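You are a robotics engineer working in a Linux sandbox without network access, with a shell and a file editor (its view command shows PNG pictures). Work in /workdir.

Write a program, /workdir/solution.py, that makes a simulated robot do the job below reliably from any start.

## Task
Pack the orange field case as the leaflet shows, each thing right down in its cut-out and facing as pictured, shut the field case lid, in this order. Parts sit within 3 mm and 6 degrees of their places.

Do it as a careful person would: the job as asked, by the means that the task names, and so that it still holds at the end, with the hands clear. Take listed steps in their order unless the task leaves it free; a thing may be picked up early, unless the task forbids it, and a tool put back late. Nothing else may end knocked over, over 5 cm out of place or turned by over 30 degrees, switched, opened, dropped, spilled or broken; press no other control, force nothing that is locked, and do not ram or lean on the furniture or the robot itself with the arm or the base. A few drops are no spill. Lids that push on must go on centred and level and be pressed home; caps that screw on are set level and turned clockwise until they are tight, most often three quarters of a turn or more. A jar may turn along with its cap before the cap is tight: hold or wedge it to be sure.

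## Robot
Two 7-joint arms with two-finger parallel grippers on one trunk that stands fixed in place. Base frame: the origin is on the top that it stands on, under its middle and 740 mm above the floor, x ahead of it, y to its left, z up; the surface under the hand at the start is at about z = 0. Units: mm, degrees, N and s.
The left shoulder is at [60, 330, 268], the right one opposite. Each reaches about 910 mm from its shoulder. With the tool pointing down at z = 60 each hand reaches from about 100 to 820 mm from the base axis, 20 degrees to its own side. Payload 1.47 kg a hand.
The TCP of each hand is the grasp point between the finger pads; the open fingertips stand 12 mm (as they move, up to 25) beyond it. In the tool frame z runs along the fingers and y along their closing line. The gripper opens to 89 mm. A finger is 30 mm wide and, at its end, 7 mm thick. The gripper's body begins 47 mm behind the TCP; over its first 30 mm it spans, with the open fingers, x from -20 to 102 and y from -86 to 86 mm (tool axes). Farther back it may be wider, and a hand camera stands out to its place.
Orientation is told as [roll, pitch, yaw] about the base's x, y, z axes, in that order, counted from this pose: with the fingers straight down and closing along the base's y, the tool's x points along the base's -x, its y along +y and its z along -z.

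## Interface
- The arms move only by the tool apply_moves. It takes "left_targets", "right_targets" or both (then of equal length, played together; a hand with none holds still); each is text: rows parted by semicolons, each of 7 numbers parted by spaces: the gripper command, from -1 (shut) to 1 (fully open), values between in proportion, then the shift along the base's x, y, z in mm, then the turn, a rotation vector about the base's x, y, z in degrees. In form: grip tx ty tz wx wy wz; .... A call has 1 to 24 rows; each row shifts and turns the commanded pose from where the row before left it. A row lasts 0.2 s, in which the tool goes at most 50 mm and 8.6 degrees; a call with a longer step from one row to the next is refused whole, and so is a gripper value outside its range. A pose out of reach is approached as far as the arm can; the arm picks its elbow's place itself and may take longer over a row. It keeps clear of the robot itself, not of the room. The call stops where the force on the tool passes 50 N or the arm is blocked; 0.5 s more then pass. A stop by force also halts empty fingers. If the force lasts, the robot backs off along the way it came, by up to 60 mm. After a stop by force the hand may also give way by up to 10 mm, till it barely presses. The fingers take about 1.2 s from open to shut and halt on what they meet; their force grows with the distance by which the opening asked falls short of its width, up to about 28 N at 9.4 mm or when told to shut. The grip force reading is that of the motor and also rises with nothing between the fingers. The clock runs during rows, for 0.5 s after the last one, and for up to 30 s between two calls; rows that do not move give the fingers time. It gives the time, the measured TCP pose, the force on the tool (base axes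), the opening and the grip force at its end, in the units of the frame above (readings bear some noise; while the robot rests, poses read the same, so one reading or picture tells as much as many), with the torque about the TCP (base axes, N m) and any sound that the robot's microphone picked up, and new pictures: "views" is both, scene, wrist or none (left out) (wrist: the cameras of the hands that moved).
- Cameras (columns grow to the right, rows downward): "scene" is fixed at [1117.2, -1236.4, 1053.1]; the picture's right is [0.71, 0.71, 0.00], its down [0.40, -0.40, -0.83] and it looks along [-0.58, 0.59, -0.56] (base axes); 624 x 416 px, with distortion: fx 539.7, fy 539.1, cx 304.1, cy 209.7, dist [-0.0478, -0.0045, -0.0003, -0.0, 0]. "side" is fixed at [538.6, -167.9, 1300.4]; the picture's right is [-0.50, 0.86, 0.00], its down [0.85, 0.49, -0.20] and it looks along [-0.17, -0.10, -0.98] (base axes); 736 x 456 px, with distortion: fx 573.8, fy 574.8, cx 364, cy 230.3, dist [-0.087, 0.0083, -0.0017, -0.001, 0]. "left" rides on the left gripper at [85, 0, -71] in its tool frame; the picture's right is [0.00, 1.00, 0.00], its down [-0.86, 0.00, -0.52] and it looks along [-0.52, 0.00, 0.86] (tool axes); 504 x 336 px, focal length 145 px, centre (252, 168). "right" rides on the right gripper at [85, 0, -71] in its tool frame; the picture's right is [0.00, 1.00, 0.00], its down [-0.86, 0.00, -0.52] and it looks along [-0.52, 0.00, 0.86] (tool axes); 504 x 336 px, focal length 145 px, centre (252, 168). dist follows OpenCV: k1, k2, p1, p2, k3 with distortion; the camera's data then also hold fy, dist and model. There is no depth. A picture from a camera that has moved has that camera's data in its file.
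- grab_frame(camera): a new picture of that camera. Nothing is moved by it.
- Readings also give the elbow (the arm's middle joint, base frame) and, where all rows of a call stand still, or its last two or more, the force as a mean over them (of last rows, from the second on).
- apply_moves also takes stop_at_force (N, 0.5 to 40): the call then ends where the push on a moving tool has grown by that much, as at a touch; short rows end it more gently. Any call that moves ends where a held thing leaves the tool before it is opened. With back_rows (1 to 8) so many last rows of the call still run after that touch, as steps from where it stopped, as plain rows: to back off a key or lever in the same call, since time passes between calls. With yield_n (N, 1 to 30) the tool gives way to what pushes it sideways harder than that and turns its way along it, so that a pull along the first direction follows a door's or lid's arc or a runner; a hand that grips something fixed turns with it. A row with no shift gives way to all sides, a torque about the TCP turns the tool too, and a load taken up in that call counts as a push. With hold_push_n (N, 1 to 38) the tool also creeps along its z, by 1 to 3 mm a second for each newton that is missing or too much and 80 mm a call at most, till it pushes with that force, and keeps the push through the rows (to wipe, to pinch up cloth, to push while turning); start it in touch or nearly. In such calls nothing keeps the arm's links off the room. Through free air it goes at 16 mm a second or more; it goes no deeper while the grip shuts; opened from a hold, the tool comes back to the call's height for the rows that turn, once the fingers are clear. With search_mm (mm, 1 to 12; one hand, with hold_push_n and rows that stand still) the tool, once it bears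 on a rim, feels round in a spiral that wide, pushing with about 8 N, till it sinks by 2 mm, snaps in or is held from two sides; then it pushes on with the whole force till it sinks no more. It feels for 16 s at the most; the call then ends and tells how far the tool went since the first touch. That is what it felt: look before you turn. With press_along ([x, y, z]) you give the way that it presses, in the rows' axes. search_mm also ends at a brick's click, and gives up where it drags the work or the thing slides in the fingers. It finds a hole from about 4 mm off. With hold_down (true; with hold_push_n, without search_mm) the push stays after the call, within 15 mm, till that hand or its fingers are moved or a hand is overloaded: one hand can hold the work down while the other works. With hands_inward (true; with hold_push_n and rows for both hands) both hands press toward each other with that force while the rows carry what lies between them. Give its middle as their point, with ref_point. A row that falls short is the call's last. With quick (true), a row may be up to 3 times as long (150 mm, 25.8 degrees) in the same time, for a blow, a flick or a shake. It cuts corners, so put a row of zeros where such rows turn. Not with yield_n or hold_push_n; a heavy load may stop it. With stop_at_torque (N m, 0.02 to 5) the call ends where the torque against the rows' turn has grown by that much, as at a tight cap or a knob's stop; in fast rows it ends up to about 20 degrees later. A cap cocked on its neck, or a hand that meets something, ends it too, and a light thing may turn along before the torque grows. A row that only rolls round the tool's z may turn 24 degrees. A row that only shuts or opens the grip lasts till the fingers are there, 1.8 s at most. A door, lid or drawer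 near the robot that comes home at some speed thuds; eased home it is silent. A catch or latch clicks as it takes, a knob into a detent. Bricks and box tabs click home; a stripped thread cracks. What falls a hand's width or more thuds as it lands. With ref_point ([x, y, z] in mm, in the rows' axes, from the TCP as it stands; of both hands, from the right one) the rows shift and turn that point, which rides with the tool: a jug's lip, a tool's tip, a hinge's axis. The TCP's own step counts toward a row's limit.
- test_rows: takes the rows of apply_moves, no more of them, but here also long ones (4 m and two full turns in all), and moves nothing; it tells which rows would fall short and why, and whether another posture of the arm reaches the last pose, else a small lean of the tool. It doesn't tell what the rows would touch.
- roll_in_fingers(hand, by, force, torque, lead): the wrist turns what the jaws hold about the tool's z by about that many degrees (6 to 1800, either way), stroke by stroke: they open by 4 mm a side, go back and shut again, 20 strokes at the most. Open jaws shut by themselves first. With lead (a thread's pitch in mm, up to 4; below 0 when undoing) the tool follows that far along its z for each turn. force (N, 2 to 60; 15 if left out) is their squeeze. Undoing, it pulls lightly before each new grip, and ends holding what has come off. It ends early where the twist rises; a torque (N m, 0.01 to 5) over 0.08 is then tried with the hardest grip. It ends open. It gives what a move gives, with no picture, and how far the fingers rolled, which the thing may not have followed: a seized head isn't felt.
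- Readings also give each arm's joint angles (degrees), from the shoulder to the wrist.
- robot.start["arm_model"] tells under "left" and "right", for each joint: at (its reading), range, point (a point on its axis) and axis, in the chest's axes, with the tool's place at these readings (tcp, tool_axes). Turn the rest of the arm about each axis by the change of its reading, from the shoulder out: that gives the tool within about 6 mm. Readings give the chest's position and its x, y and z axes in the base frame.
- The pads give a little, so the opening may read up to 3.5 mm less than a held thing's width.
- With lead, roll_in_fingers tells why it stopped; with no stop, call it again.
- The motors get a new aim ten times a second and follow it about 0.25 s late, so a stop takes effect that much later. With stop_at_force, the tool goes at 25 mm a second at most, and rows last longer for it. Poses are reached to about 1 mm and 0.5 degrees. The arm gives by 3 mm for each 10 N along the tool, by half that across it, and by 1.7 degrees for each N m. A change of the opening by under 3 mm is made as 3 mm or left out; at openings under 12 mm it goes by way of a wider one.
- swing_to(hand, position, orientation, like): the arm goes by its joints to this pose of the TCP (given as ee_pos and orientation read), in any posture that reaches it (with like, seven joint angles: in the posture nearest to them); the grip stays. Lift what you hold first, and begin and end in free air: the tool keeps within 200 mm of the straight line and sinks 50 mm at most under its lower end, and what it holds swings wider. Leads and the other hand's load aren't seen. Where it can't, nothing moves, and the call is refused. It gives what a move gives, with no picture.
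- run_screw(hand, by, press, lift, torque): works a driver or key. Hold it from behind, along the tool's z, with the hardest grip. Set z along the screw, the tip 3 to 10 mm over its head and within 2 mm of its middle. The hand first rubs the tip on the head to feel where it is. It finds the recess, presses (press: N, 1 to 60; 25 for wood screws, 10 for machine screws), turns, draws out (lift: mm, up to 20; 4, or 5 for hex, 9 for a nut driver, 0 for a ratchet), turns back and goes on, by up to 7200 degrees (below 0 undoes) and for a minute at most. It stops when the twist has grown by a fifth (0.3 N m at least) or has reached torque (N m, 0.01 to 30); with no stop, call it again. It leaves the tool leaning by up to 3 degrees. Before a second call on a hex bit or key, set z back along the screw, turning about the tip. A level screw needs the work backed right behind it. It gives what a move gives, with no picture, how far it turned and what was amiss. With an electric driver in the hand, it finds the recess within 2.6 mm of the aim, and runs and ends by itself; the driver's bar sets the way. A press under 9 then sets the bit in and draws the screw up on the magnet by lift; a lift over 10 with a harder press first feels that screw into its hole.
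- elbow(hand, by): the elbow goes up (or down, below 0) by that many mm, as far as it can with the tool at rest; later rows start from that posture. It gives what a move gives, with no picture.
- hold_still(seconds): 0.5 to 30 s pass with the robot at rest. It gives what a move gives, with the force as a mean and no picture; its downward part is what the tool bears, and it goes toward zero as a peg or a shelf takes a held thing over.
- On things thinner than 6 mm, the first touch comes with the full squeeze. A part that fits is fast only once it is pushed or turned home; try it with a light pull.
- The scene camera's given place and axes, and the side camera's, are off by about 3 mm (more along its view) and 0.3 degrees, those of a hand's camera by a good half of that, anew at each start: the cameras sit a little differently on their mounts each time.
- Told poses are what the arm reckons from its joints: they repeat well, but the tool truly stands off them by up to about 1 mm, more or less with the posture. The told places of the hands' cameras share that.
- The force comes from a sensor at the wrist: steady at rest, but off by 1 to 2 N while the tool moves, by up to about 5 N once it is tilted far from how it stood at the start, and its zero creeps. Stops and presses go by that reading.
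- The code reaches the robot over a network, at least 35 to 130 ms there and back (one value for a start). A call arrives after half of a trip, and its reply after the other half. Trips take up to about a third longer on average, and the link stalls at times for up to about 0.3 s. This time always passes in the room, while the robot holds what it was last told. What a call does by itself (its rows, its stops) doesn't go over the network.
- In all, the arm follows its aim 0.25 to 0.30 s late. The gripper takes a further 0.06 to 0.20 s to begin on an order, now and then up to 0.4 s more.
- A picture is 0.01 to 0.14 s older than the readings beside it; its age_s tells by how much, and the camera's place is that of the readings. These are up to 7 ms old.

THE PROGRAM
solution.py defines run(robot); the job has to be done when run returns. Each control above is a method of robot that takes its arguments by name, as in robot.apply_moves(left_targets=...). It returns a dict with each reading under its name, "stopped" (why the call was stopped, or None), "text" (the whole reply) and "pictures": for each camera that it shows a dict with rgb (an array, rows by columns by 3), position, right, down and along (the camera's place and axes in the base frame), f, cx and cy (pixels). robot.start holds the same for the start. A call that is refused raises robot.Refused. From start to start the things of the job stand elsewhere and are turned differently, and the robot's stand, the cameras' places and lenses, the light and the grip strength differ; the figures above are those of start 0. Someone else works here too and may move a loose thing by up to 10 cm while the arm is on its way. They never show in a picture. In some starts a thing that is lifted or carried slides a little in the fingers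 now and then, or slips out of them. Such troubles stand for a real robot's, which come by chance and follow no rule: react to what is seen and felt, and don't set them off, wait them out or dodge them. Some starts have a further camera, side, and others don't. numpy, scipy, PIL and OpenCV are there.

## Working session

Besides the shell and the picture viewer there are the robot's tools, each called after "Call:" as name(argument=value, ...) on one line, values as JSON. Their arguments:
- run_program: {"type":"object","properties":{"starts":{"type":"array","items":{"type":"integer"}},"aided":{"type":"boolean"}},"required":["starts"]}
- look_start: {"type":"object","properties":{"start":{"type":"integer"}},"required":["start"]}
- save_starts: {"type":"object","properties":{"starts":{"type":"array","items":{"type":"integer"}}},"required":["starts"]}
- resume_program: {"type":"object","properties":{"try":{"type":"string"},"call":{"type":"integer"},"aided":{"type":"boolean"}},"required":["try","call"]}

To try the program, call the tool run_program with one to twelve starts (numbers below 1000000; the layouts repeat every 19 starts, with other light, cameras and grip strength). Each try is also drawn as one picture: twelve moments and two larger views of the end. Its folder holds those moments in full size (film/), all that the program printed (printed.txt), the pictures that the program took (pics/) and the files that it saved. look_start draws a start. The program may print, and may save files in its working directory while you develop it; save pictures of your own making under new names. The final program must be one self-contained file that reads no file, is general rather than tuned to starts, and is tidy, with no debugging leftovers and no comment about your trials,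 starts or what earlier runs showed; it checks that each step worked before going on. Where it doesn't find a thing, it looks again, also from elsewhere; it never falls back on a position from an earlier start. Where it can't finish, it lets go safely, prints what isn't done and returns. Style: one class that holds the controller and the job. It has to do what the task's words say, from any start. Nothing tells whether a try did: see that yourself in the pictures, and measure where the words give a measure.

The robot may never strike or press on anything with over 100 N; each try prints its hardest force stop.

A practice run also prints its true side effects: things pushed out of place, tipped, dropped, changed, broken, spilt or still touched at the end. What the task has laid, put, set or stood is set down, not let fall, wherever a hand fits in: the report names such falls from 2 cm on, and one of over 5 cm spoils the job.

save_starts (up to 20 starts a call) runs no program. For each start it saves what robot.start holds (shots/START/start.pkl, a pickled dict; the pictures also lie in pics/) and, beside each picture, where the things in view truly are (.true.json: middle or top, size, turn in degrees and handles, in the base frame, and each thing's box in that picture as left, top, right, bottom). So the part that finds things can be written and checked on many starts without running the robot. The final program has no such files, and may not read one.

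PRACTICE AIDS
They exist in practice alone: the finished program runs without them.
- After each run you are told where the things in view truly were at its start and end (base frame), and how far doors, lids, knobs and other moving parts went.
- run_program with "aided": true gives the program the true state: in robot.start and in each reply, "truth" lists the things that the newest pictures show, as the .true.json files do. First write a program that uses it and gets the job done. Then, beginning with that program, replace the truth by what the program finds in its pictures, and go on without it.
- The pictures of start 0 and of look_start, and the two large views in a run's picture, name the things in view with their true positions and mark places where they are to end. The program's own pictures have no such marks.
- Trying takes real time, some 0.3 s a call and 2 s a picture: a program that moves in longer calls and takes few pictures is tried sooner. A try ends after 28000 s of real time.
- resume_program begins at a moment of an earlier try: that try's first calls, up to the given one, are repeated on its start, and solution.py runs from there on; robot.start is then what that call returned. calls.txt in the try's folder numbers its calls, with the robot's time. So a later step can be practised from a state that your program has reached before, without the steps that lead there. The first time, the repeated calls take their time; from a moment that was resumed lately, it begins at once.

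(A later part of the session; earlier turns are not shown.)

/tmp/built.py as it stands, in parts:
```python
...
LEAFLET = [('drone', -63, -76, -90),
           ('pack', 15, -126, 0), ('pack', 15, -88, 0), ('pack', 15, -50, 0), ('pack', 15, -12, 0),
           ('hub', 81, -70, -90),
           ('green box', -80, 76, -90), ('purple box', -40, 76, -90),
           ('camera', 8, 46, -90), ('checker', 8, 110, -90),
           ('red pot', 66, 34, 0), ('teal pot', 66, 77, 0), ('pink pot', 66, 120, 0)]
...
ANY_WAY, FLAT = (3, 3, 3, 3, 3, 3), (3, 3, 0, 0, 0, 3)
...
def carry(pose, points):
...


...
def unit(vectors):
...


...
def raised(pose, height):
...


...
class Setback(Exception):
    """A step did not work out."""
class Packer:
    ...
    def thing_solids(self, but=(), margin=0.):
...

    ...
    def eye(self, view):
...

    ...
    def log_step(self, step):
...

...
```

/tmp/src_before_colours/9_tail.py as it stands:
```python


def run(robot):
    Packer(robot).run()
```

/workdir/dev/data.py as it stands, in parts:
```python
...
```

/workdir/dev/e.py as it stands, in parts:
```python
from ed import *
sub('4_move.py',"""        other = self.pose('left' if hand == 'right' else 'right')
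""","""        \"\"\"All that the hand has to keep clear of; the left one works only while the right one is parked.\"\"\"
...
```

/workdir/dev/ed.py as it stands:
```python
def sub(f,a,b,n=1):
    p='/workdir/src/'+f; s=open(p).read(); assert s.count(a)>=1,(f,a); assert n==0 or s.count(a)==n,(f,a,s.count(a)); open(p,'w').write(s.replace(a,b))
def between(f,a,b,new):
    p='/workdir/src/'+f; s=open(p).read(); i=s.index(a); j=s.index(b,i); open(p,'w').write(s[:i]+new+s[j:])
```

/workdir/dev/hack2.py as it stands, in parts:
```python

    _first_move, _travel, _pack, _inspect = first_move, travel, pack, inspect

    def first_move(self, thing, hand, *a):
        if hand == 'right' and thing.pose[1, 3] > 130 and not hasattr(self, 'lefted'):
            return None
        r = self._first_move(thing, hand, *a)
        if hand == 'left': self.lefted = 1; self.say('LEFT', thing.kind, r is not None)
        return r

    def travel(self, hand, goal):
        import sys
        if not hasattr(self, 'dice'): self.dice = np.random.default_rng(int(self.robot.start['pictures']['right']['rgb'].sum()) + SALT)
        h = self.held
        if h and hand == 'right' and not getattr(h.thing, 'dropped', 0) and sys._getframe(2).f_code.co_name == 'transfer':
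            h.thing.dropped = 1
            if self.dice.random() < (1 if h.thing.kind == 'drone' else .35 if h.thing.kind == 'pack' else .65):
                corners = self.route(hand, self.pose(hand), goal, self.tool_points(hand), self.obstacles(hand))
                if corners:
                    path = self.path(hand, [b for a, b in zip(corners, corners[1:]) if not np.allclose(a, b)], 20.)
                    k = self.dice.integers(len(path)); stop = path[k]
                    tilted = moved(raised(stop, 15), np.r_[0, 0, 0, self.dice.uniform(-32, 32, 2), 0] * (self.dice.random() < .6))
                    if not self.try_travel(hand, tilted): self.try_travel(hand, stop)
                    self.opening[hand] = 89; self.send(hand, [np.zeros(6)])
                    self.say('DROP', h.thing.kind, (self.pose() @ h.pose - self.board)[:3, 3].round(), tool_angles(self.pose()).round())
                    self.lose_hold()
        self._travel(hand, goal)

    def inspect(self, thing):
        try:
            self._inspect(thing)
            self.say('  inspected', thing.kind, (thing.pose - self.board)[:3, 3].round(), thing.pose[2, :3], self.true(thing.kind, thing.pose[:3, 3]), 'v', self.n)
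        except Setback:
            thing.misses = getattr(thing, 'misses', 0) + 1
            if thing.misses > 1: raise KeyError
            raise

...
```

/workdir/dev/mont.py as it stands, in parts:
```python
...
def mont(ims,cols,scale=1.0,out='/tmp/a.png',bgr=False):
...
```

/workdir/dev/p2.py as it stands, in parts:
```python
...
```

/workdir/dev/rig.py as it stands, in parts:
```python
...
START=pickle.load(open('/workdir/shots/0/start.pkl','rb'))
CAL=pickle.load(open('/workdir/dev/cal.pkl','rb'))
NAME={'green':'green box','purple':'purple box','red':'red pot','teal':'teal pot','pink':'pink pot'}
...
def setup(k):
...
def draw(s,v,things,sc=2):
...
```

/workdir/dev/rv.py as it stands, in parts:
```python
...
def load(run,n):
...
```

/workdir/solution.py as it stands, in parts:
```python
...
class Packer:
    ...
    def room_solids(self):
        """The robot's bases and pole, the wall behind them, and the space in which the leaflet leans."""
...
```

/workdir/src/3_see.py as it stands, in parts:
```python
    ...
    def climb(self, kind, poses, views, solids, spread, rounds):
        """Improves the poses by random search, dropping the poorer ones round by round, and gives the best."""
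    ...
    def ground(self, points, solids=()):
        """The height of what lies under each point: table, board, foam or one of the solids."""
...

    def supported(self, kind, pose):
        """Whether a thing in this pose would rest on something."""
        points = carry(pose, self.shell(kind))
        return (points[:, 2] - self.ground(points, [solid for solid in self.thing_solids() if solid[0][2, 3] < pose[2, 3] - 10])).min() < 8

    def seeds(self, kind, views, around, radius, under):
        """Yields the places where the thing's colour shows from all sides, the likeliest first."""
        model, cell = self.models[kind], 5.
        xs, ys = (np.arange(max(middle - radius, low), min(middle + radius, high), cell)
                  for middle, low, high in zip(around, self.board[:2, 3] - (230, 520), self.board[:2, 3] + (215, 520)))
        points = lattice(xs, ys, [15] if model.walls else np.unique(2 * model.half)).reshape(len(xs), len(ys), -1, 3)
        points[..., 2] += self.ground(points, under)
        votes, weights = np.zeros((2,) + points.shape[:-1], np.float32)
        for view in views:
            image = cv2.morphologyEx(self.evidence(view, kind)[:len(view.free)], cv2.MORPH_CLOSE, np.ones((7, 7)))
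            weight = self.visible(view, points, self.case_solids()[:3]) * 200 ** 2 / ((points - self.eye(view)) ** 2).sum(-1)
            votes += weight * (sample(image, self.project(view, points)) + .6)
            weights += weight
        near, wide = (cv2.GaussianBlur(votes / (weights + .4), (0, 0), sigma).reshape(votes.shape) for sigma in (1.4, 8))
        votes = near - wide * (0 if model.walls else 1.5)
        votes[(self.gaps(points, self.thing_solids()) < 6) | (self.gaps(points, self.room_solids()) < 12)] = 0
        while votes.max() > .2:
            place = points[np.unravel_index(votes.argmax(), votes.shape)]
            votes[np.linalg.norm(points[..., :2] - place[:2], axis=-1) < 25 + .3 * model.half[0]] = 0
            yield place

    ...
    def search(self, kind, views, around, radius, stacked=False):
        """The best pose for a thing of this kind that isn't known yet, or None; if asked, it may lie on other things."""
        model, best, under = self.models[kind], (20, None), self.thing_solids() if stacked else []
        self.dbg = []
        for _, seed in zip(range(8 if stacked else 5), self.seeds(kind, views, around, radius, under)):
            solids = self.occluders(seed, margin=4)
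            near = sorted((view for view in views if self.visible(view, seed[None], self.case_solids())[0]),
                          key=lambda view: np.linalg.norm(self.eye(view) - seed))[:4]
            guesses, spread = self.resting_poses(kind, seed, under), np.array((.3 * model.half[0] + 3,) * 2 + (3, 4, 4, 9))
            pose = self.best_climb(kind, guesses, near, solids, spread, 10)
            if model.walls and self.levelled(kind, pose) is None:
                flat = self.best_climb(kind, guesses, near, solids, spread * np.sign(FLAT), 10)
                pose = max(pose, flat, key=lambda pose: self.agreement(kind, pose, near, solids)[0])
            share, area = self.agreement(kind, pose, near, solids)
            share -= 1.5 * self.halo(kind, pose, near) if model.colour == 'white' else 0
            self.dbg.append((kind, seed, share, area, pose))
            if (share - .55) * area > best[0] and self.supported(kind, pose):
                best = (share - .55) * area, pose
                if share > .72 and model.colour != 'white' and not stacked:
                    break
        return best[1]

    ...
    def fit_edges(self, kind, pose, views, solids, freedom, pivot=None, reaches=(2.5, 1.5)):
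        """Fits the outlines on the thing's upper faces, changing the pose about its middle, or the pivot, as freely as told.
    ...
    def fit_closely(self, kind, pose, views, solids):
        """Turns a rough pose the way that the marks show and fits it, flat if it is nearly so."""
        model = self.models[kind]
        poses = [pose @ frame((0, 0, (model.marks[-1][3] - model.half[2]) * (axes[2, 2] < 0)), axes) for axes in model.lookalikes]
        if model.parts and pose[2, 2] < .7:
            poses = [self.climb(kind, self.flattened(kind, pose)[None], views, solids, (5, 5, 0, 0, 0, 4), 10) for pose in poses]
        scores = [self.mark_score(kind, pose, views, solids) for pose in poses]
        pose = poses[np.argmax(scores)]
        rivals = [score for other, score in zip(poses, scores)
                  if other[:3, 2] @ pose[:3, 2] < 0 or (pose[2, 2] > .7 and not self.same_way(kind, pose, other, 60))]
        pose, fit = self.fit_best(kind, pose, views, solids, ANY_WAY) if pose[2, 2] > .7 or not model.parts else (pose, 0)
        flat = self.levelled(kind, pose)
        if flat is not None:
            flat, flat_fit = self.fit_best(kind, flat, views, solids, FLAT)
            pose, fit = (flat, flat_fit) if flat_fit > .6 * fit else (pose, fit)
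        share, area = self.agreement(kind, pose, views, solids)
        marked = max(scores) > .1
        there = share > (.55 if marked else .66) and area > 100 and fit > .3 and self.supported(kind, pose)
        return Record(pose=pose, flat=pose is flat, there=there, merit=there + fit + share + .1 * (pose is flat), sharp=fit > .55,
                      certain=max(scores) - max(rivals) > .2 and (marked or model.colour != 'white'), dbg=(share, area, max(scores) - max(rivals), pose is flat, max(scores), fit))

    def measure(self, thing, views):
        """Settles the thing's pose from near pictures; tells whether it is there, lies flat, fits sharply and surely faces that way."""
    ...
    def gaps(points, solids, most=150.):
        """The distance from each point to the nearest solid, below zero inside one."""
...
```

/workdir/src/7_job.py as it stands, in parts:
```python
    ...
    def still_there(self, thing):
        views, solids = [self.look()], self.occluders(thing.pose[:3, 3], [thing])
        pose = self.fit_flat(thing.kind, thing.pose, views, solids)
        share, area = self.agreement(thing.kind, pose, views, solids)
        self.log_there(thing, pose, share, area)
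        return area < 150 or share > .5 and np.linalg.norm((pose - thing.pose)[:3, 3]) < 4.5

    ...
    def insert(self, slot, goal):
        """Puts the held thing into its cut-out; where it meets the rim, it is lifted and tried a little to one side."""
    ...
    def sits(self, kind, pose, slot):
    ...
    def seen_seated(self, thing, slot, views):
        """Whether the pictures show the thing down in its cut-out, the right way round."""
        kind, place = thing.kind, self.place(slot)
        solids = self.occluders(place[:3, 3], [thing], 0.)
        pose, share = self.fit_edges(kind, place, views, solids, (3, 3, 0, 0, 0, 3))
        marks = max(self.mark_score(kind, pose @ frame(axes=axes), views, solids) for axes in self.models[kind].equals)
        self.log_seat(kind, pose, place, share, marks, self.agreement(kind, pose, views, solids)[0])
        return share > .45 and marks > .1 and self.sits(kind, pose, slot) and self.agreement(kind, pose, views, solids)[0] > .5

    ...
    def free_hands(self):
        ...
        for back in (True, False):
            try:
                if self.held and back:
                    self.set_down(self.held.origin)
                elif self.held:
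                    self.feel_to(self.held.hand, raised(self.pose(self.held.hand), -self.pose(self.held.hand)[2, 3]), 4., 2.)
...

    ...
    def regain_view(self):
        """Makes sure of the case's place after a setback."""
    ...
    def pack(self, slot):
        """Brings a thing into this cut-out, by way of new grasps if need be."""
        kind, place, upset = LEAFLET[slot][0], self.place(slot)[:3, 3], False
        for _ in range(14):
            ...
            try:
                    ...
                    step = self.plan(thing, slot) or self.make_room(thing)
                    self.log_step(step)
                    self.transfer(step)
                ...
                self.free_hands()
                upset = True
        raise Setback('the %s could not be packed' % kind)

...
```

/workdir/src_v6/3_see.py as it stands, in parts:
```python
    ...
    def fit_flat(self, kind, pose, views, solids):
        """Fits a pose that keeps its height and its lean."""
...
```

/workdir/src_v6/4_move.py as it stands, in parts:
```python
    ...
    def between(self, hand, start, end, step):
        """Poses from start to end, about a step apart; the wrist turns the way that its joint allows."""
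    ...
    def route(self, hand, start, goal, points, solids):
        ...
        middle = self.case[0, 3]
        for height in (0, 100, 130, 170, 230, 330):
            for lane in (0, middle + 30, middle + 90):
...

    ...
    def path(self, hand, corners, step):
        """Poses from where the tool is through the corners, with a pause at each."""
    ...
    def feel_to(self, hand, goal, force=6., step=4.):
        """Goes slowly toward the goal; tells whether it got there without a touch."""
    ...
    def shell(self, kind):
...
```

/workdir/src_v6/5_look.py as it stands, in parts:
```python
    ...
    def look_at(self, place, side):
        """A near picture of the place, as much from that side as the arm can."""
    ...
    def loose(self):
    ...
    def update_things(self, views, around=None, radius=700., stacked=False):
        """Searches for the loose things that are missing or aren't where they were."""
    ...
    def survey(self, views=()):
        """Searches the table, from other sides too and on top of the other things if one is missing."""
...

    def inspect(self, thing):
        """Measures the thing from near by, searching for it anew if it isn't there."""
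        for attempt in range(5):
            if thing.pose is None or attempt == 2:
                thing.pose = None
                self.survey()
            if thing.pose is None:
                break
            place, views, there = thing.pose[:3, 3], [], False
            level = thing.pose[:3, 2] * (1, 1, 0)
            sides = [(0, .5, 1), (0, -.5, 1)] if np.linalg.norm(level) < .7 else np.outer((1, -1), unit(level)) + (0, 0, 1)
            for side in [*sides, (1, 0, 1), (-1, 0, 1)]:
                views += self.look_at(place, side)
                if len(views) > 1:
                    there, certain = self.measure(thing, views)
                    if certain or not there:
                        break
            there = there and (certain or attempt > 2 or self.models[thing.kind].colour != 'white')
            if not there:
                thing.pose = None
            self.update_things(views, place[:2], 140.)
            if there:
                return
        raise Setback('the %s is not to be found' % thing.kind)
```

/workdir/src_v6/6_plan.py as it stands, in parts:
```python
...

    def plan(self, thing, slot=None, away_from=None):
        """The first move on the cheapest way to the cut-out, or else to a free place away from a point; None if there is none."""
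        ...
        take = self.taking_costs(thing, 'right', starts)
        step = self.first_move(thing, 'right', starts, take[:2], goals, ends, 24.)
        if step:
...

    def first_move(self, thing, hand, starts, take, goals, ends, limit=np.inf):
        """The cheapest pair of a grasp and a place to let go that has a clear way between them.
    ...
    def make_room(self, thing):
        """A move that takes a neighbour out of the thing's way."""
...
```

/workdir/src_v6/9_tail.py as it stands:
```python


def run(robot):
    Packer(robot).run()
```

View /tmp/a.png

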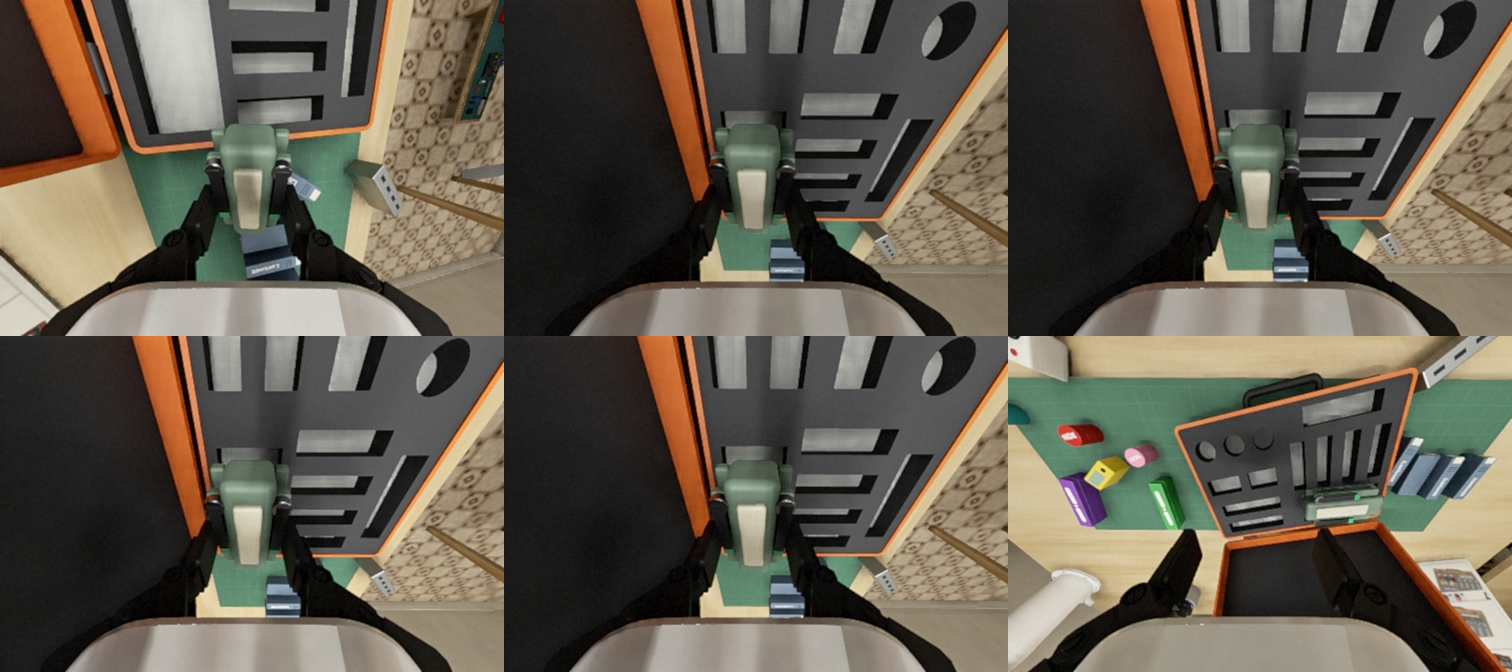

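```bash
cd /workdir/dev; export OMP_NUM_THREADS=1 OPENBLAS_NUM_THREADS=1; cat > /tmp/edit.py <<'E'
import sys; sys.path.insert(0,'/workdir/dev')
from ed import *
between('3_see.py',"    def supported(","    def seeds(",'''    def supported(self, kind, pose, solids):
        """Whether a thing in this pose would rest on the ground or on one of the solids."""
        points = carry(pose, self.shell(kind))
        return (points[:, 2] - self.ground(points, [solid for solid in solids if solid[0][2, 3] < pose[2, 3] - 10])).min() < 8

''')
sub('3_see.py',"> best[0] and self.supported(kind, pose):","> best[0] and self.supported(kind, pose, self.thing_solids()):")
sub('3_see.py',"fit > .3 and self.supported(kind, pose)","fit > .3 and self.supported(kind, pose, solids)")
between('5_look.py',"    def inspect(self, thing):","        raise Setback('the %s is not to be found'",'''    def inspect(self, thing):
        """Measures the thing from near by, searching for it anew if it isn't there; gives what was found."""
        for attempt in range(5):
            if thing.pose is None or attempt == 2:
                thing.pose = None
                self.survey()
            if thing.pose is None:
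                break
            place, views, found = thing.pose[:3, 3], [], None
            level = thing.pose[:3, 2] * (1, 1, 0)
            sides = [(0, .5, 1), (0, -.5, 1)] if np.linalg.norm(level) < .7 else np.outer((1, -1), unit(level)) + (0, 0, 1)
            for side in [*sides, (1, 0, 1), (-1, 0, 1)]:
                views += self.look_at(place, side)
                if len(views) > 1:
                    found = self.measure(thing, views)
                    if found.certain and (found.sharp or found.flat) or not found.there:
                        break
            there = found and found.there and (found.certain or attempt > 2 or self.models[thing.kind].colour != 'white')
            if not there:
                thing.pose = None
            self.update_things(views, place[:2], 140.)
            if there:
                return found
        thing.pose = None
''')
sub('6_plan.py',"def plan(self, thing, slot=None, away_from=None):","def plan(self, thing, slot=None, away_from=None, direct=True):")
sub('6_plan.py',"""a free place away from a point; None if there is none.\"\"\"""","""a free place away from a point; None if there is none.

        Unless it may go there directly, the thing is set down on its way to the cut-out.\"\"\"""")
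sub('6_plan.py',"step = self.first_move(thing, 'right', starts, take[:2], goals, ends, 24.)","step = direct and self.first_move(thing, 'right', starts, take[:2], goals, ends, 24.)")
sub('7_job.py',"""        pose = self.fit_flat(thing.kind, thing.pose, views, solids)
""","""        pose = self.climb(thing.kind, thing.pose[None], views, solids, (1.5, 1.5, 0, 0, 0, 2.5), 6)
        pose = self.fit_edges(thing.kind, pose, views, solids, FLAT, reaches=(4, 2.5, 1.5))[0]
""")
sub('7_job.py',"self.fit_edges(kind, place, views, solids, (3, 3, 0, 0, 0, 3))","self.fit_edges(kind, place, views, solids, FLAT)")
sub('7_job.py',"""                if self.held and back:
                    self.set_down""","""                if self.held and back:
                    self.feel_to(self.held.hand, raised(self.pose(self.held.hand), 45), 10., 15.)
                    self.set_down""")
between('7_job.py',"        kind, place, upset = LEAFLET","                    self.log_step(step)",'''        kind, place, upset, misses = LEAFLET[slot][0], self.place(slot)[:3, 3], False, 0
        for _ in range(14):
            thing = min((thing for thing in self.loose() if thing.kind == kind),
                        key=lambda thing: -1 if thing.pose is None else np.linalg.norm(thing.pose[:3, 3] - place))
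            try:
                if upset:
                    self.regain_view()
                found = self.inspect(thing)
                seated, upset, misses = self.sits(kind, thing.pose, slot), False, 0
                if not seated:
                    step = self.plan(thing, slot, direct=found.flat or found.sharp and not thing.tried) or self.make_room(thing)
''')
sub('7_job.py',"""                upset = True
        raise""","""                upset, misses = True, misses + (thing.pose is None)
                if misses > 3:
                    break
        raise""")
sub('4_move.py',"(0, 100, 130, 170, 230, 330)","(0, 100, 115, 130, 145, 170, 230, 330)")
E
python /tmp/edit.py; cat > t1.py <<'E'
from rv import *
import re,os
from multiprocessing import Pool
cv2.setNumThreads(1)
L=[]
for run in sorted(os.listdir('/workdir/runs')):
    if run[:3] not in sys.argv[1:]: continue
    at=None
    for l in open('/workdir/runs/%s/log.txt'%run):
        m=re.search(r'STEP (.*?) (right|left) .*from (\[.*?\])',l)
        if m: kind,at=m[1],np.array(eval(m[3]))
        m=re.search(r'there (\[.*?\]) (\S+) (\d+) TRUE-EST (\[.*?\]) y\S+ T(\d+) v (\d+)',l)
        if m: L.append((run,int(m[6]),kind,at,np.linalg.norm(eval(m[1])),float(m[2]),eval(m[4]),int(m[5])))
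def job(a):
    run,n,kind,at,old,oshare,e,T=a
    s,v=load(run,n); th=min((t for t in s.loose() if t.kind==kind and t.pose is not None),key=lambda t:np.linalg.norm((t.pose-s.board)[:3,3]-at))
    out=[]; s.look=lambda:v; s.log_there=lambda thing,pose,share,area:out.extend((np.linalg.norm((pose-thing.pose)[:3,3]),share,area))
    ok=s.still_there(th); del s.look,s.log_there
    return a,ok,out
with Pool(2) as p: R=list(p.imap(job,L))
for (run,n,kind,at,old,oshare,e,T),ok,out in R:
    if (np.linalg.norm(e)<3.5 and (not ok or old>4.5 or out[0]>3.3)) or (ok and np.linalg.norm(e)>=3.5): print(run,n,kind,'T',T,e,'old %.1f %.2f'%(old,oshare),ok,np.round(out,2))
print(len(R),sum(not r[1] for r in R),np.percentile([r[2][0] for r in R if np.linalg.norm(r[0][6])<3.5],[50,90,99]))
E
time python t1.py 017 018 020
```

```text
017_start19 59 pack T 90 [-0.8, -0.5, 1.5] old 3.2 0.00 False [  1.82   0.   328.65]
017_start19 68 pack T 90 [-0.3, -2.1, 0.0] old 7.1 0.37 True [4.98 0.37 0.  ]
017_start19 119 camera T 13 [-3.7, 1.6, -4.5] old 2.1 0.52 True [   2.13    0.52 1223.56]
017_start19 133 camera T 0 [0.1, -0.4, 0.5] old 0.2 0.38 False [   0.19    0.39 1229.49]
017_start19 160 teal pot T 0 [0.2, 3.6, -2.5] old 1.0 0.73 True [  2.14   0.75 616.68]
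017_start27 103 teal pot T 90 [-0.5, 1.2, -0.0] old 2.9 0.93 True [  4.23   0.91 565.11]
017_start30 88 teal pot T 90 [1.4, 0.6, 0.7] old 8.8 0.94 False [ 10.29   0.93 634.24]
017_start33 88 teal pot T 90 [0.9, -0.9, -0.0] old 2.3 0.89 True [  4.32   0.86 250.54]
017_start35 65 camera T 90 [1.2, -1.1, -0.0] old 3.3 0.97 True [   4.22    0.94 1756.78]
017_start35 68 camera T 90 [0.3, 1.5, -0.0] old 4.4 0.95 False [  7.51   0.82 564.2 ]
018_start39 81 camera T 90 [-0.2, 0.9, -0.0] old 4.0 0.95 False [  8.04   0.8  559.65]
018_start40 51 hub T 90 [-0.5, 0.9, 0.0] old 6.9 0.37 True [6.49 0.37 0.  ]
018_start43 56 green box T 90 [0.9, 0.4, 0.0] old 5.2 0.37 True [4.73 0.37 0.  ]
018_start46 86 teal pot T 90 [0.5, -0.3, -0.0] old 5.3 0.97 False [  5.73   0.96 252.9 ]
018_start46 90 teal pot T 90 [1.1, 0.0, -0.0] old 3.8 0.97 True [  3.56   0.97 266.71]
018_start47 93 teal pot T 90 [-0.0, -0.7, -0.0] old 4.2 0.95 True [  4.48   0.95 267.09]
018_start51 36 pack T 90 [-2.4, 2.9, -7.2] old 2.7 0.88 True [   4.45    0.81 2471.54]
018_start51 60 pack T 90 [-0.9, -0.3, 0.5] old 4.5 0.70 False [  4.85   0.87 841.17]
018_start55 17 drone T 0 [3.2, -35.7, -5.7] old 8.1 0.55 True [   3.23    0.52 4738.01]
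018_start55 70 green box T 90 [-0.0, -1.5, 0.0] old 2.7 0.37 True [3.61 0.37 0.  ]
020_start37 77 hub T 90 [-1.0, -0.7, 0.0] old 6.8 0.37 True [6.84 0.37 0.  ]
020_start37 80 hub T 0 [-1.2, -0.2, 0.0] old 0.3 0.49 False [   0.3     0.49 2021.1 ]
020_start37 106 purple box T 0 [-1.1, -2.8, -10.0] old 4.4 0.98 True [   4.4     0.98 2405.47]
020_start37 126 camera T 90 [-1.9, 0.3, -0.0] old 2.7 0.99 True [   3.68    0.98 1954.08]
020_start37 148 red pot T 90 [-0.0, -0.8, 0.0] old 0.4 0.97 True [  3.52   0.94 260.86]
020_start38 78 hub T 90 [-0.0, -0.8, -0.0] old 5.0 0.37 True [5.78 0.37 0.  ]
020_start39 50 pack T 90 [-0.2, -0.9, 0.5] old 0.1 0.97 True [  3.58   0.95 983.02]
020_start39 63 pack T 90 [-0.0, -1.3, 0.5] old 8.1 0.85 False [  7.12   0.84 183.48]
020_start39 113 green box T 105 [-5.1, -0.1, -0.4] old 2.7 0.37 True [2.63 0.37 0.  ]
020_start39 151 camera T 90 [1.6, -0.1, 0.0] old 4.4 0.93 False [  9.38   0.8  576.78]
020_start42 48 pack T 90 [0.0, -0.8, 0.5] old 0.7 0.91 False [  5.78   0.91 841.24]
020_start42 58 pack T 90 [-0.3, 0.6, -2.4] old 6.0 0.26 False [  1.88   0.25 763.15]
020_start43 22 drone T 1 [-3.6, -1.1, -7.1] old 3.8 0.75 True [   3.88    0.75 4769.01]
020_start43 40 drone T 1 [-3.0, 2.4, -6.6] old 2.9 0.79 True [   2.84    0.79 4226.25]
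020_start43 218 green box T 90 [-2.4, 3.4, 0.0] old 2.7 0.99 True [   2.59    0.99 1329.01]
020_start43 222 green box T 96 [16.6, 0.5, -20.4] old 3.7 0.46 True [  2.89   0.52 679.  ]
020_start43 229 green box T 90 [0.3, 1.6, 0.0] old 4.7 0.37 True [3.45 0.37 0.  ]
020_start43 270 red pot T 90 [0.1, -1.1, -0.0] old 3.4 0.85 True [  3.51   0.85 267.95]
020_start45 28 drone T 31 [0.7, -1.1, -4.4] old 4.5 0.75 True [   4.18    0.75 4832.54]
020_start45 36 drone T 31 [0.7, -1.1, -4.1] old 4.1 0.76 True [   3.88    0.76 4844.56]
020_start45 118 pack T 0 [-5.5, -19.7, -14.2] old 3.4 0.82 True [   3.24    0.8  2708.45]
020_start45 132 pack T 0 [-9.5, -10.6, -19.1] old 4.9 0.71 True [   3.48    0.7  2710.77]
020_start45 216 pack T 0 [-0.8, -5.9, -24.0] old 4.7 0.71 True [   3.83    0.69 2636.61]
020_start45 225 pack T 0 [-4.4, -9.4, -20.3] old 2.8 0.68 True [   3.95    0.68 2682.86]
020_start45 243 pack T 90 [0.1, 1.9, -12.3] old 1.7 0.89 True [   1.73    0.89 1141.78]
020_start45 268 pack T 90 [-0.4, -0.1, 0.0] old 7.4 0.06 True [ 7.94  0.06 97.77]
020_start45 456 red pot T 90 [-0.2, 0.2, -4.7] old 6.0 0.73 True [ 5.66  0.7  60.24]
020_start50 22 drone T 1 [-2.5, -1.2, -3.0] old 2.7 0.78 True [   2.5     0.78 4756.89]
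020_start50 40 drone T 1 [-3.6, -1.0, -9.0] old 4.5 0.79 True [   4.32    0.78 4227.09]
020_start50 44 drone T 1 [-2.7, -2.7, -7.8] old 2.8 0.79 True [   2.66    0.79 4759.22]
020_start50 52 drone T 1 [-3.2, -1.2, -6.7] old 4.4 0.78 True [   4.49    0.78 4224.12]
020_start50 98 pack T 0 [-0.1, 0.1, 0.5] old 6.2 0.61 False [  6.09   0.61 279.67]
020_start50 102 pack T 0 [-0.4, 0.0, 0.5] old 1.9 0.67 False [  6.11   0.61 272.26]
664 45 [0.43 1.62 6.8 ]
real	1m40.517s
user	3m13.001s
sys	0m4.072s
```

```bash
cd /workdir/dev; export OMP_NUM_THREADS=1 OPENBLAS_NUM_THREADS=1; time python m1.py | cut -c1-170
```

```text
0 6_start1 drone T 7 [-103.0, -403.0, 27.0] yyy err [-0.7, -0.1, -1.2] -1 0 [0.74, 4673.07, 0.38, 0.0, 0.78, 0.69] []
26 6_start13 hub T 13 [154.0, -293.0, 24.0] yyy err [-0.7, 1.4, 0.1] 3 0 [0.94, 2057.44, 1.1, 0.0, 1.1, 0.95] []
78 6_start3 camera T 14 [157.0, 288.0, 26.0] yyy err [0.0, -0.2, 0.2] 1 0 [0.85, 1274.03, 1.09, 0.0, 1.09, 0.97] []
109 6_start7 pack T 0 [5.0, -251.0, 27.0] yyy err [-39.6, 51.0, -0.5] 0 -34 [0.95, 1396.25, 1.9, 1.0, 1.9, 0.94] []
113 6_start7 hub T 10 [158.0, -234.0, 24.0] yyy err [0.4, 0.4, -0.2] -2 0 [0.95, 2040.25, 1.03, 0.0, 1.03, 0.98] []
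128 7_start19 pack T 0 [17.0, -126.0, 49.0] nny err [-5.3, -42.0, -22.2] 0 0 [0.53, 1227.02, 0.14, 0.0, 0.0, 0.58] []
130 7_start19 pack T 90 [-22.0, -329.0, 19.0] yny err [1.0, 0.7, -0.5] 0  [0.9, 2520.34, 0.07, 1.0, 0.0, 0.69] []
131 7_start19 pack T 90 [-22.0, -329.0, 19.0] yny err [0.9, 0.6, -0.5] 0  [0.94, 2320.39, 0.16, 1.0, 0.15, 0.72] []
134 7_start19 hub T 0 [124.0, -212.0, 27.0] nnn err [-251.0, 7.5, 30.2] 92 -62 [0.87, 804.62, 0.0, 0.0, 0.0, 0.3] []
135 7_start19 hub T 0 [124.0, -212.0, 27.0] nny err [-267.5, 19.6, 45.2] 99 1 [1.0, 291.42, 0.4, 0.0, 0.0, 0.59] []
138 7_start19 camera T 14 [164.0, 324.0, 25.0] yyy err [0.1, -0.7, 0.4] 1 0 [0.66, 1265.3, 1.12, 0.0, 1.12, 0.81] []
139 7_start19 camera T 13 [165.0, 323.0, 25.0] yyy err [-0.2, -0.8, 0.2] 1 0 [0.64, 1284.61, 1.13, 0.0, 1.13, 0.85] []
156 7_start23 camera T 19 [150.0, 231.0, 27.0] yyy err [0.2, 0.1, 0.2] 0 -1 [0.84, 1245.09, 1.05, 0.0, 1.05, 0.95] []
181 7_start26 hub T 10 [158.0, -233.0, 24.0] yyy err [0.9, -0.1, -0.1] -2 1 [0.75, 2049.52, 0.89, 0.0, 0.89, 0.92] []
186 7_start26 camera T 12 [161.0, 269.0, 25.0] yyy err [-0.6, 0.2, 0.7] 2 1 [0.75, 1280.29, 1.11, 0.0, 1.11, 0.9] []
197 7_start27 hub T 11 [156.0, -284.0, 24.0] yyy err [-0.3, 1.0, -0.8] -1 0 [0.94, 2055.12, 1.05, 0.0, 1.05, 0.95] []
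258 7_start30 pink pot T 0 [167.0, 236.0, 19.0] nyy err [-4.0, 65.6, 0.0] 0 0 [0.0, 438.56, 0.66, 1.0, 0.0, 0.6] []
295 7_start34 green box T 11 [69.0, 405.0, 25.0] yyy err [0.8, -0.1, 0.2] -1 0 [0.87, 2361.65, 0.99, 0.0, 0.99, 0.93] []
297 7_start34 camera T 14 [159.0, 206.0, 26.0] yyy err [-0.4, 0.4, -0.6] 1 0 [0.81, 1273.22, 1.1, 0.0, 1.1, 0.94] []
309 7_start35 hub T 11 [157.0, -329.0, 24.0] yyy err [0.9, -0.5, -0.2] -1 0 [0.94, 2079.29, 1.06, 0.0, 1.06, 1.0] []
319 [ 0.64  1.26 61.56] 1.6581826643510298
real	4m28.599s
user	8m42.183s
sys	0m5.713s
```

```bash
cd /workdir/dev; export OMP_NUM_THREADS=1 OPENBLAS_NUM_THREADS=1; cat > /tmp/edit.py <<'E'
import sys; sys.path.insert(0,'/workdir/dev')
from ed import *
sub('7_job.py',"""        pose = self.fit_edges(thing.kind, pose, views, solids, FLAT, reaches=(4, 2.5, 1.5))[0]
""","""        if pose[2, 2] > .9:
            pose = self.fit_edges(thing.kind, pose, views, solids, FLAT)[0]
""")
sub('7_job.py',"np.linalg.norm((pose - thing.pose)[:3, 3]) < 4.5","np.linalg.norm((pose - thing.pose)[:3, 3]) < (4.5 if area > 400 else 7)")
E
python /tmp/edit.py; time python t1.py 017 018 020 | grep -E "False|start55|^[0-9]+ "; time python p2.py "range(19)" | tail -25 | cut -c1-200
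```

```text
017_start19 59 pack T 90 [-0.8, -0.5, 1.5] old 3.2 0.00 False [  1.82   0.   328.67]
017_start19 133 camera T 0 [0.1, -0.4, 0.5] old 0.2 0.38 False [   0.2     0.39 1229.52]
017_start30 88 teal pot T 90 [1.4, 0.6, 0.7] old 8.8 0.94 False [  8.94   0.93 630.27]
018_start51 60 pack T 90 [-0.9, -0.3, 0.5] old 4.5 0.70 False [  4.65   0.7  793.94]
018_start55 70 green box T 90 [-0.0, -1.5, 0.0] old 2.7 0.37 True [3.68 0.37 0.  ]
020_start37 80 hub T 0 [-1.2, -0.2, 0.0] old 0.3 0.49 False [   0.3     0.49 2021.13]
020_start39 63 pack T 90 [-0.0, -1.3, 0.5] old 8.1 0.85 False [  8.     0.85 184.46]
020_start42 58 pack T 90 [-0.3, 0.6, -2.4] old 6.0 0.26 False [  4.35   0.27 757.88]
664 37 [0.43 1.46 6.13]
0 21s 1 22s 
  1 drone      T7 d [-0.  0.  1.] tilt -2 yaw 1  0.66/3422 0.68/3548 0.00/271 0.65/3717 0.37/0
2 24s 
  2 drone      T0 d [ 4. -1.  7.] tilt 4 yaw 2  0.71/3066 0.70/3561 0.00/16 0.72/3857 0.70/2649
  2 hub        T90 d [-2. -5.  8.] tilt 3 yaw -1  0.30/1251 0.99/3062 0.97/2816 0.97/2821 0.94/2987
3 15s 4 15s 
  4 camera     T19 d [-404. -333.   -3.] tilt 79 yaw 123  0.79/1107 0.40/1168 0.79/1117 0.30/0 -0.03/106
5 22s 6 22s 
  6 drone      T0 d [ 4. -2.  7.] tilt 7 yaw 3  0.67/3135 0.66/3637 0.64/3491 0.66/3958 0.10/703
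7 24s 
  7 red pot    T0 d [ 0. -0.  1.] tilt 3 yaw 0  0.67/553 0.67/549 0.65/94 0.50/154 0.68/555
  7 drone      T0 d [0. 0. 1.] tilt 2 yaw -1  0.66/3148 0.67/3537 0.67/3549 0.00/56 0.63/3903
8 20s 9 21s 
  9 drone      T0 d [ 4. -1.  7.] tilt 5 yaw 1  0.72/3077 0.70/3603 0.10/715 0.72/3841 0.00/5
10 16s 11 20s 
  11 drone      T0 d [3. 0. 6.] tilt 6 yaw -4  0.70/3108 0.69/3595 0.00/13 0.00/355 0.69/3994
12 19s 13 25s 14 20s 
  14 drone      T0 d [ 4. -1.  7.] tilt 6 yaw 3  0.71/3103 0.72/3332 0.00/9 0.71/3762 0.37/0
15 20s 
  15 green box  T11 d [ 1.  3. -7.] tilt -11 yaw 1  0.87/1689
  15 drone      T0 d [ 1. -1.  3.] tilt 5 yaw -0  0.69/3166 0.08/702 0.68/3667 0.67/3461 0.00/106
16 21s 17 27s 18 26s 
real	1m28.828s
user	2m51.075s
sys	0m3.357s

real	3m29.821s
user	6m37.922s
sys	0m10.559s
```

```bash
cd /workdir/dev; cat p2.py; grep -h "search camera\|STEP camera\|measure camera" ../runs/01[678]_start{4,23,42}/log.txt 2>/dev/null | cut -c1-150
```

```text
from rig import *
from multiprocessing import Pool
cv2.setNumThreads(1)
def job(k):
    s,W=setup(k); S=[w for w in W if w.tag in('case','survey')]; t0=time.time(); o=[]
    for kind in sorted([l[0] for l in LEAFLET],key=lambda k:THINGS[k][1]==0):
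        s.dbg=[]; pose=s.search(kind,S,s.board[:2,3],600)
        if pose is None: o.append('  %d %s NONE %s'%(k,kind,[(d[1].round().tolist(),round(float(d[2]),2)) for d in s.dbg])); continue
        s.things.append(Record(kind=kind,pose=pose)); t=true_of(s,W,kind,pose); d,ti,ya=err(s,t,kind,pose)
        sh=[x[2] for x in s.dbg if x[4] is pose][0]
        if abs(d).max()>6 or abs(ti)>15 or sh<.68: o.append('  %d %-10s T%d d %s tilt %.0f yaw %.0f  %s'%(k,kind,t.get('tilt',0),d.round(),ti,ya,' '.join('%.2f/%d'%(x[2],x[3]) for x in s.dbg)))
    pickle.dump([(t.kind,t.pose) for t in s.things if t.pose is not None],open('/tmp/things%d.pkl'%k,'wb'))
    return '%d %.0fs '%(k,time.time()-t0)+''.join('\n'+x for x in o)+('\n' if o else '')
if __name__=='__main__':
    with Pool(2) as p:
        for r in p.imap(job,eval(sys.argv[1])): print(r,end='')
 500 STEP camera right w 44.0 12 from [150.0, 231.0, 27.0] [-0.31, -0.11, 0.94] [-18.0, -6.0, -110.0] to 8 [0.0, 0.0, 180.0] [0.84, 1244.88, 1.05, 0.0
 503 STEP camera right w 44.0 12 from [150.0, 231.0, 27.0] [-0.31, -0.1, 0.94] [-18.0, -6.0, -109.0] to 8 [0.0, 0.0, -180.0] [0.84, 1243.72, 1.07, 0.0
```

```bash
cd /workdir/dev; export OMP_NUM_THREADS=1 OPENBLAS_NUM_THREADS=1; cat > e3.py <<'E'
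from rig import *
s,W=setup(4); S=[w for w in W if w.tag in('case','survey')]
T=pickle.load(open('/tmp/things4.pkl','rb')); pose=[p for k,p in T if k=='camera'][0]; print((pose-s.board)[:3,3].round(),pose[2,:3].round(2))
near=sorted(S,key=lambda v:np.linalg.norm(s.eye(v)-pose[:3,3]))[:4]
mont([draw(s,v,[('camera',pose)],1) for v in near],2,1.5)
E
python e3.py
```

```text
[-254. -102.   24.] [ 0.22  0.96 -0.14]
```

View /tmp/a.png

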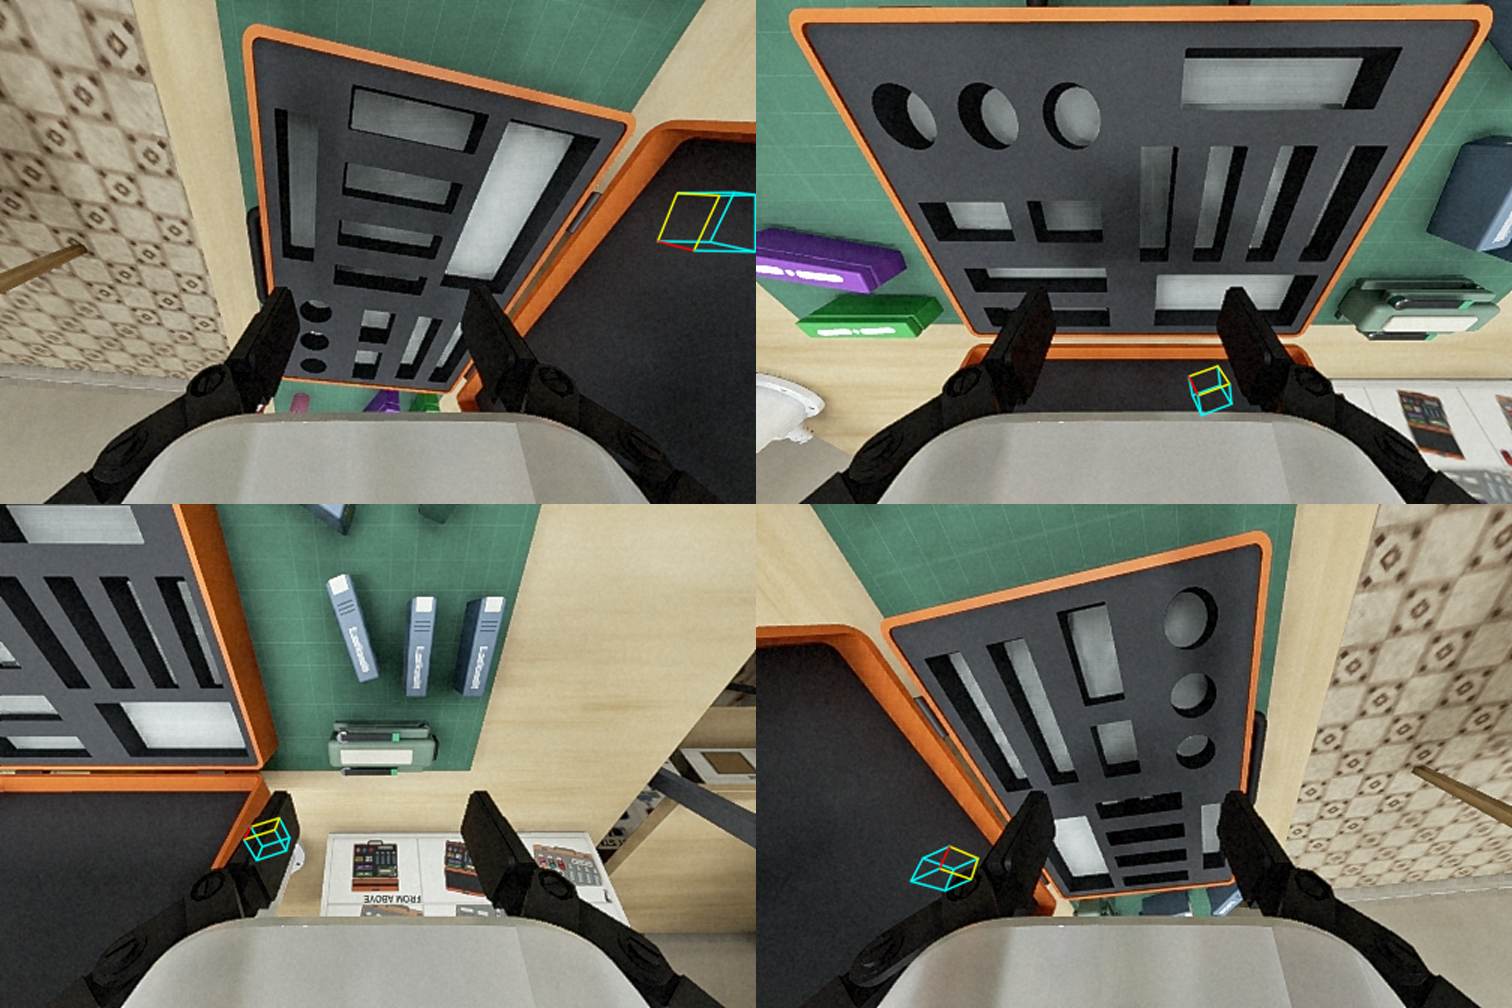

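```bash
cd /workdir/dev; export OMP_NUM_THREADS=1 OPENBLAS_NUM_THREADS=1; cat > /tmp/edit.py <<'E'
import sys; sys.path.insert(0,'/workdir/dev')
from ed import *
between('3_see.py',"    def supported(","    def seeds(",'''    def possible(self, kind, pose, solids):
        """Whether a thing in this pose would be clear of the robot and rest on the ground or on one of the solids."""
        points, under = carry(pose, self.shell(kind)), [solid for solid in solids if solid[0][2, 3] < pose[2, 3] - 10]
        return self.gaps(pose[:3, 3], self.room_solids()) > 5 and (points[:, 2] - self.ground(points, under)).min() < 8

''')
sub('3_see.py',"self.supported(","self.possible(",0)
E
python /tmp/edit.py; python p2.py "[4,17]" | cut -c1-200; cd /workdir; python - <<'E'
s=open('dev/hack2.py').read()
s=s.replace("""            self._inspect(thing)
""","""            found = self._inspect(thing)
""").replace("""thing.pose[:3, 3]), 'v', self.n)
        except""","""thing.pose[:3, 3]), 'v', self.n)
            return found
        except""")
a=s.index("    def first_move"); b=s.index("    def travel")
s=s[:a]+s[b:]
s=s.replace("_first_move, _travel, _pack, _inspect = first_move, travel, pack, inspect","_travel, _pack, _inspect = travel, pack, inspect")
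s=s.replace("raised(stop, 15)","raised(stop, 8)").replace("thing.misses > 1","thing.misses > 0")
s=s.replace(".35 if h.thing.kind == 'pack' else .65",".6 if h.thing.kind == 'pack' else .25 if 'pot' in h.thing.kind else .55")
open('dev/hack2.py','w').write(s)
E
cat src/[0-8]_*.py dev/hack2.py src/9_tail.py > solution.py; python -m py_compile solution.py; grep -h "SETBACK the fingers lost" runs/01[6789]*/log.txt | cut -c1-120
```

```text
4 18s 17 18s 
 745 SETBACK the fingers lost their hold v 102
 789 SETBACK the fingers lost their hold v 106
 113 SETBACK the fingers lost their hold v 18 [29.4, -265.63, 169.1] 16.4 [-0.1, -0.3, 0.1]
 311 SETBACK the fingers lost their hold v 42 [11.5, -167.73, 169.3] 0.0 [0.1, 0.2, 0.2]
 404 SETBACK the fingers lost their hold v 55 [-15.2, -355.93, 93.5] 0.0 [0.3, -0.2, 0.4]
 602 SETBACK the fingers lost their hold v 78 [46.14, 220.49, 130.1] 0.0 [-0.5, -0.2, 0.1]
 115 SETBACK the fingers lost their hold v 18 [-95.56, -276.21, 98.6] 38.1 [0.1, -0.1, 0.3]
 479 SETBACK the fingers lost their hold v 60 [-34.68, 296.95, 88.9] 0.0 [0.4, 0.2, 0.3]
 164 SETBACK the fingers lost their hold v 24 [-16.23, -201.47, 95.8] 0.0 [0.1, -0.6, 0.0]
 477 SETBACK the fingers lost their hold v 61 [23.35, -161.29, 169.4] 0.0 [0.5, 0.4, -0.1]
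 120 SETBACK the fingers lost their hold v 18 [22.71, -276.49, 167.1] 26.9 [0.0, -0.2, 0.4]
 313 SETBACK the fingers lost their hold v 42 [5.34, -355.15, 80.7] 0.0 [0.5, 0.1, -0.2]
 353 SETBACK the fingers lost their hold v 47 [5.14, -354.65, 102.0] 0.0 [0.5, -0.2, -0.3]
 234 SETBACK the fingers lost their hold v 28 [14.56, -128.18, 127.1] 0.0 [0.2, 0.2, 0.0]
```

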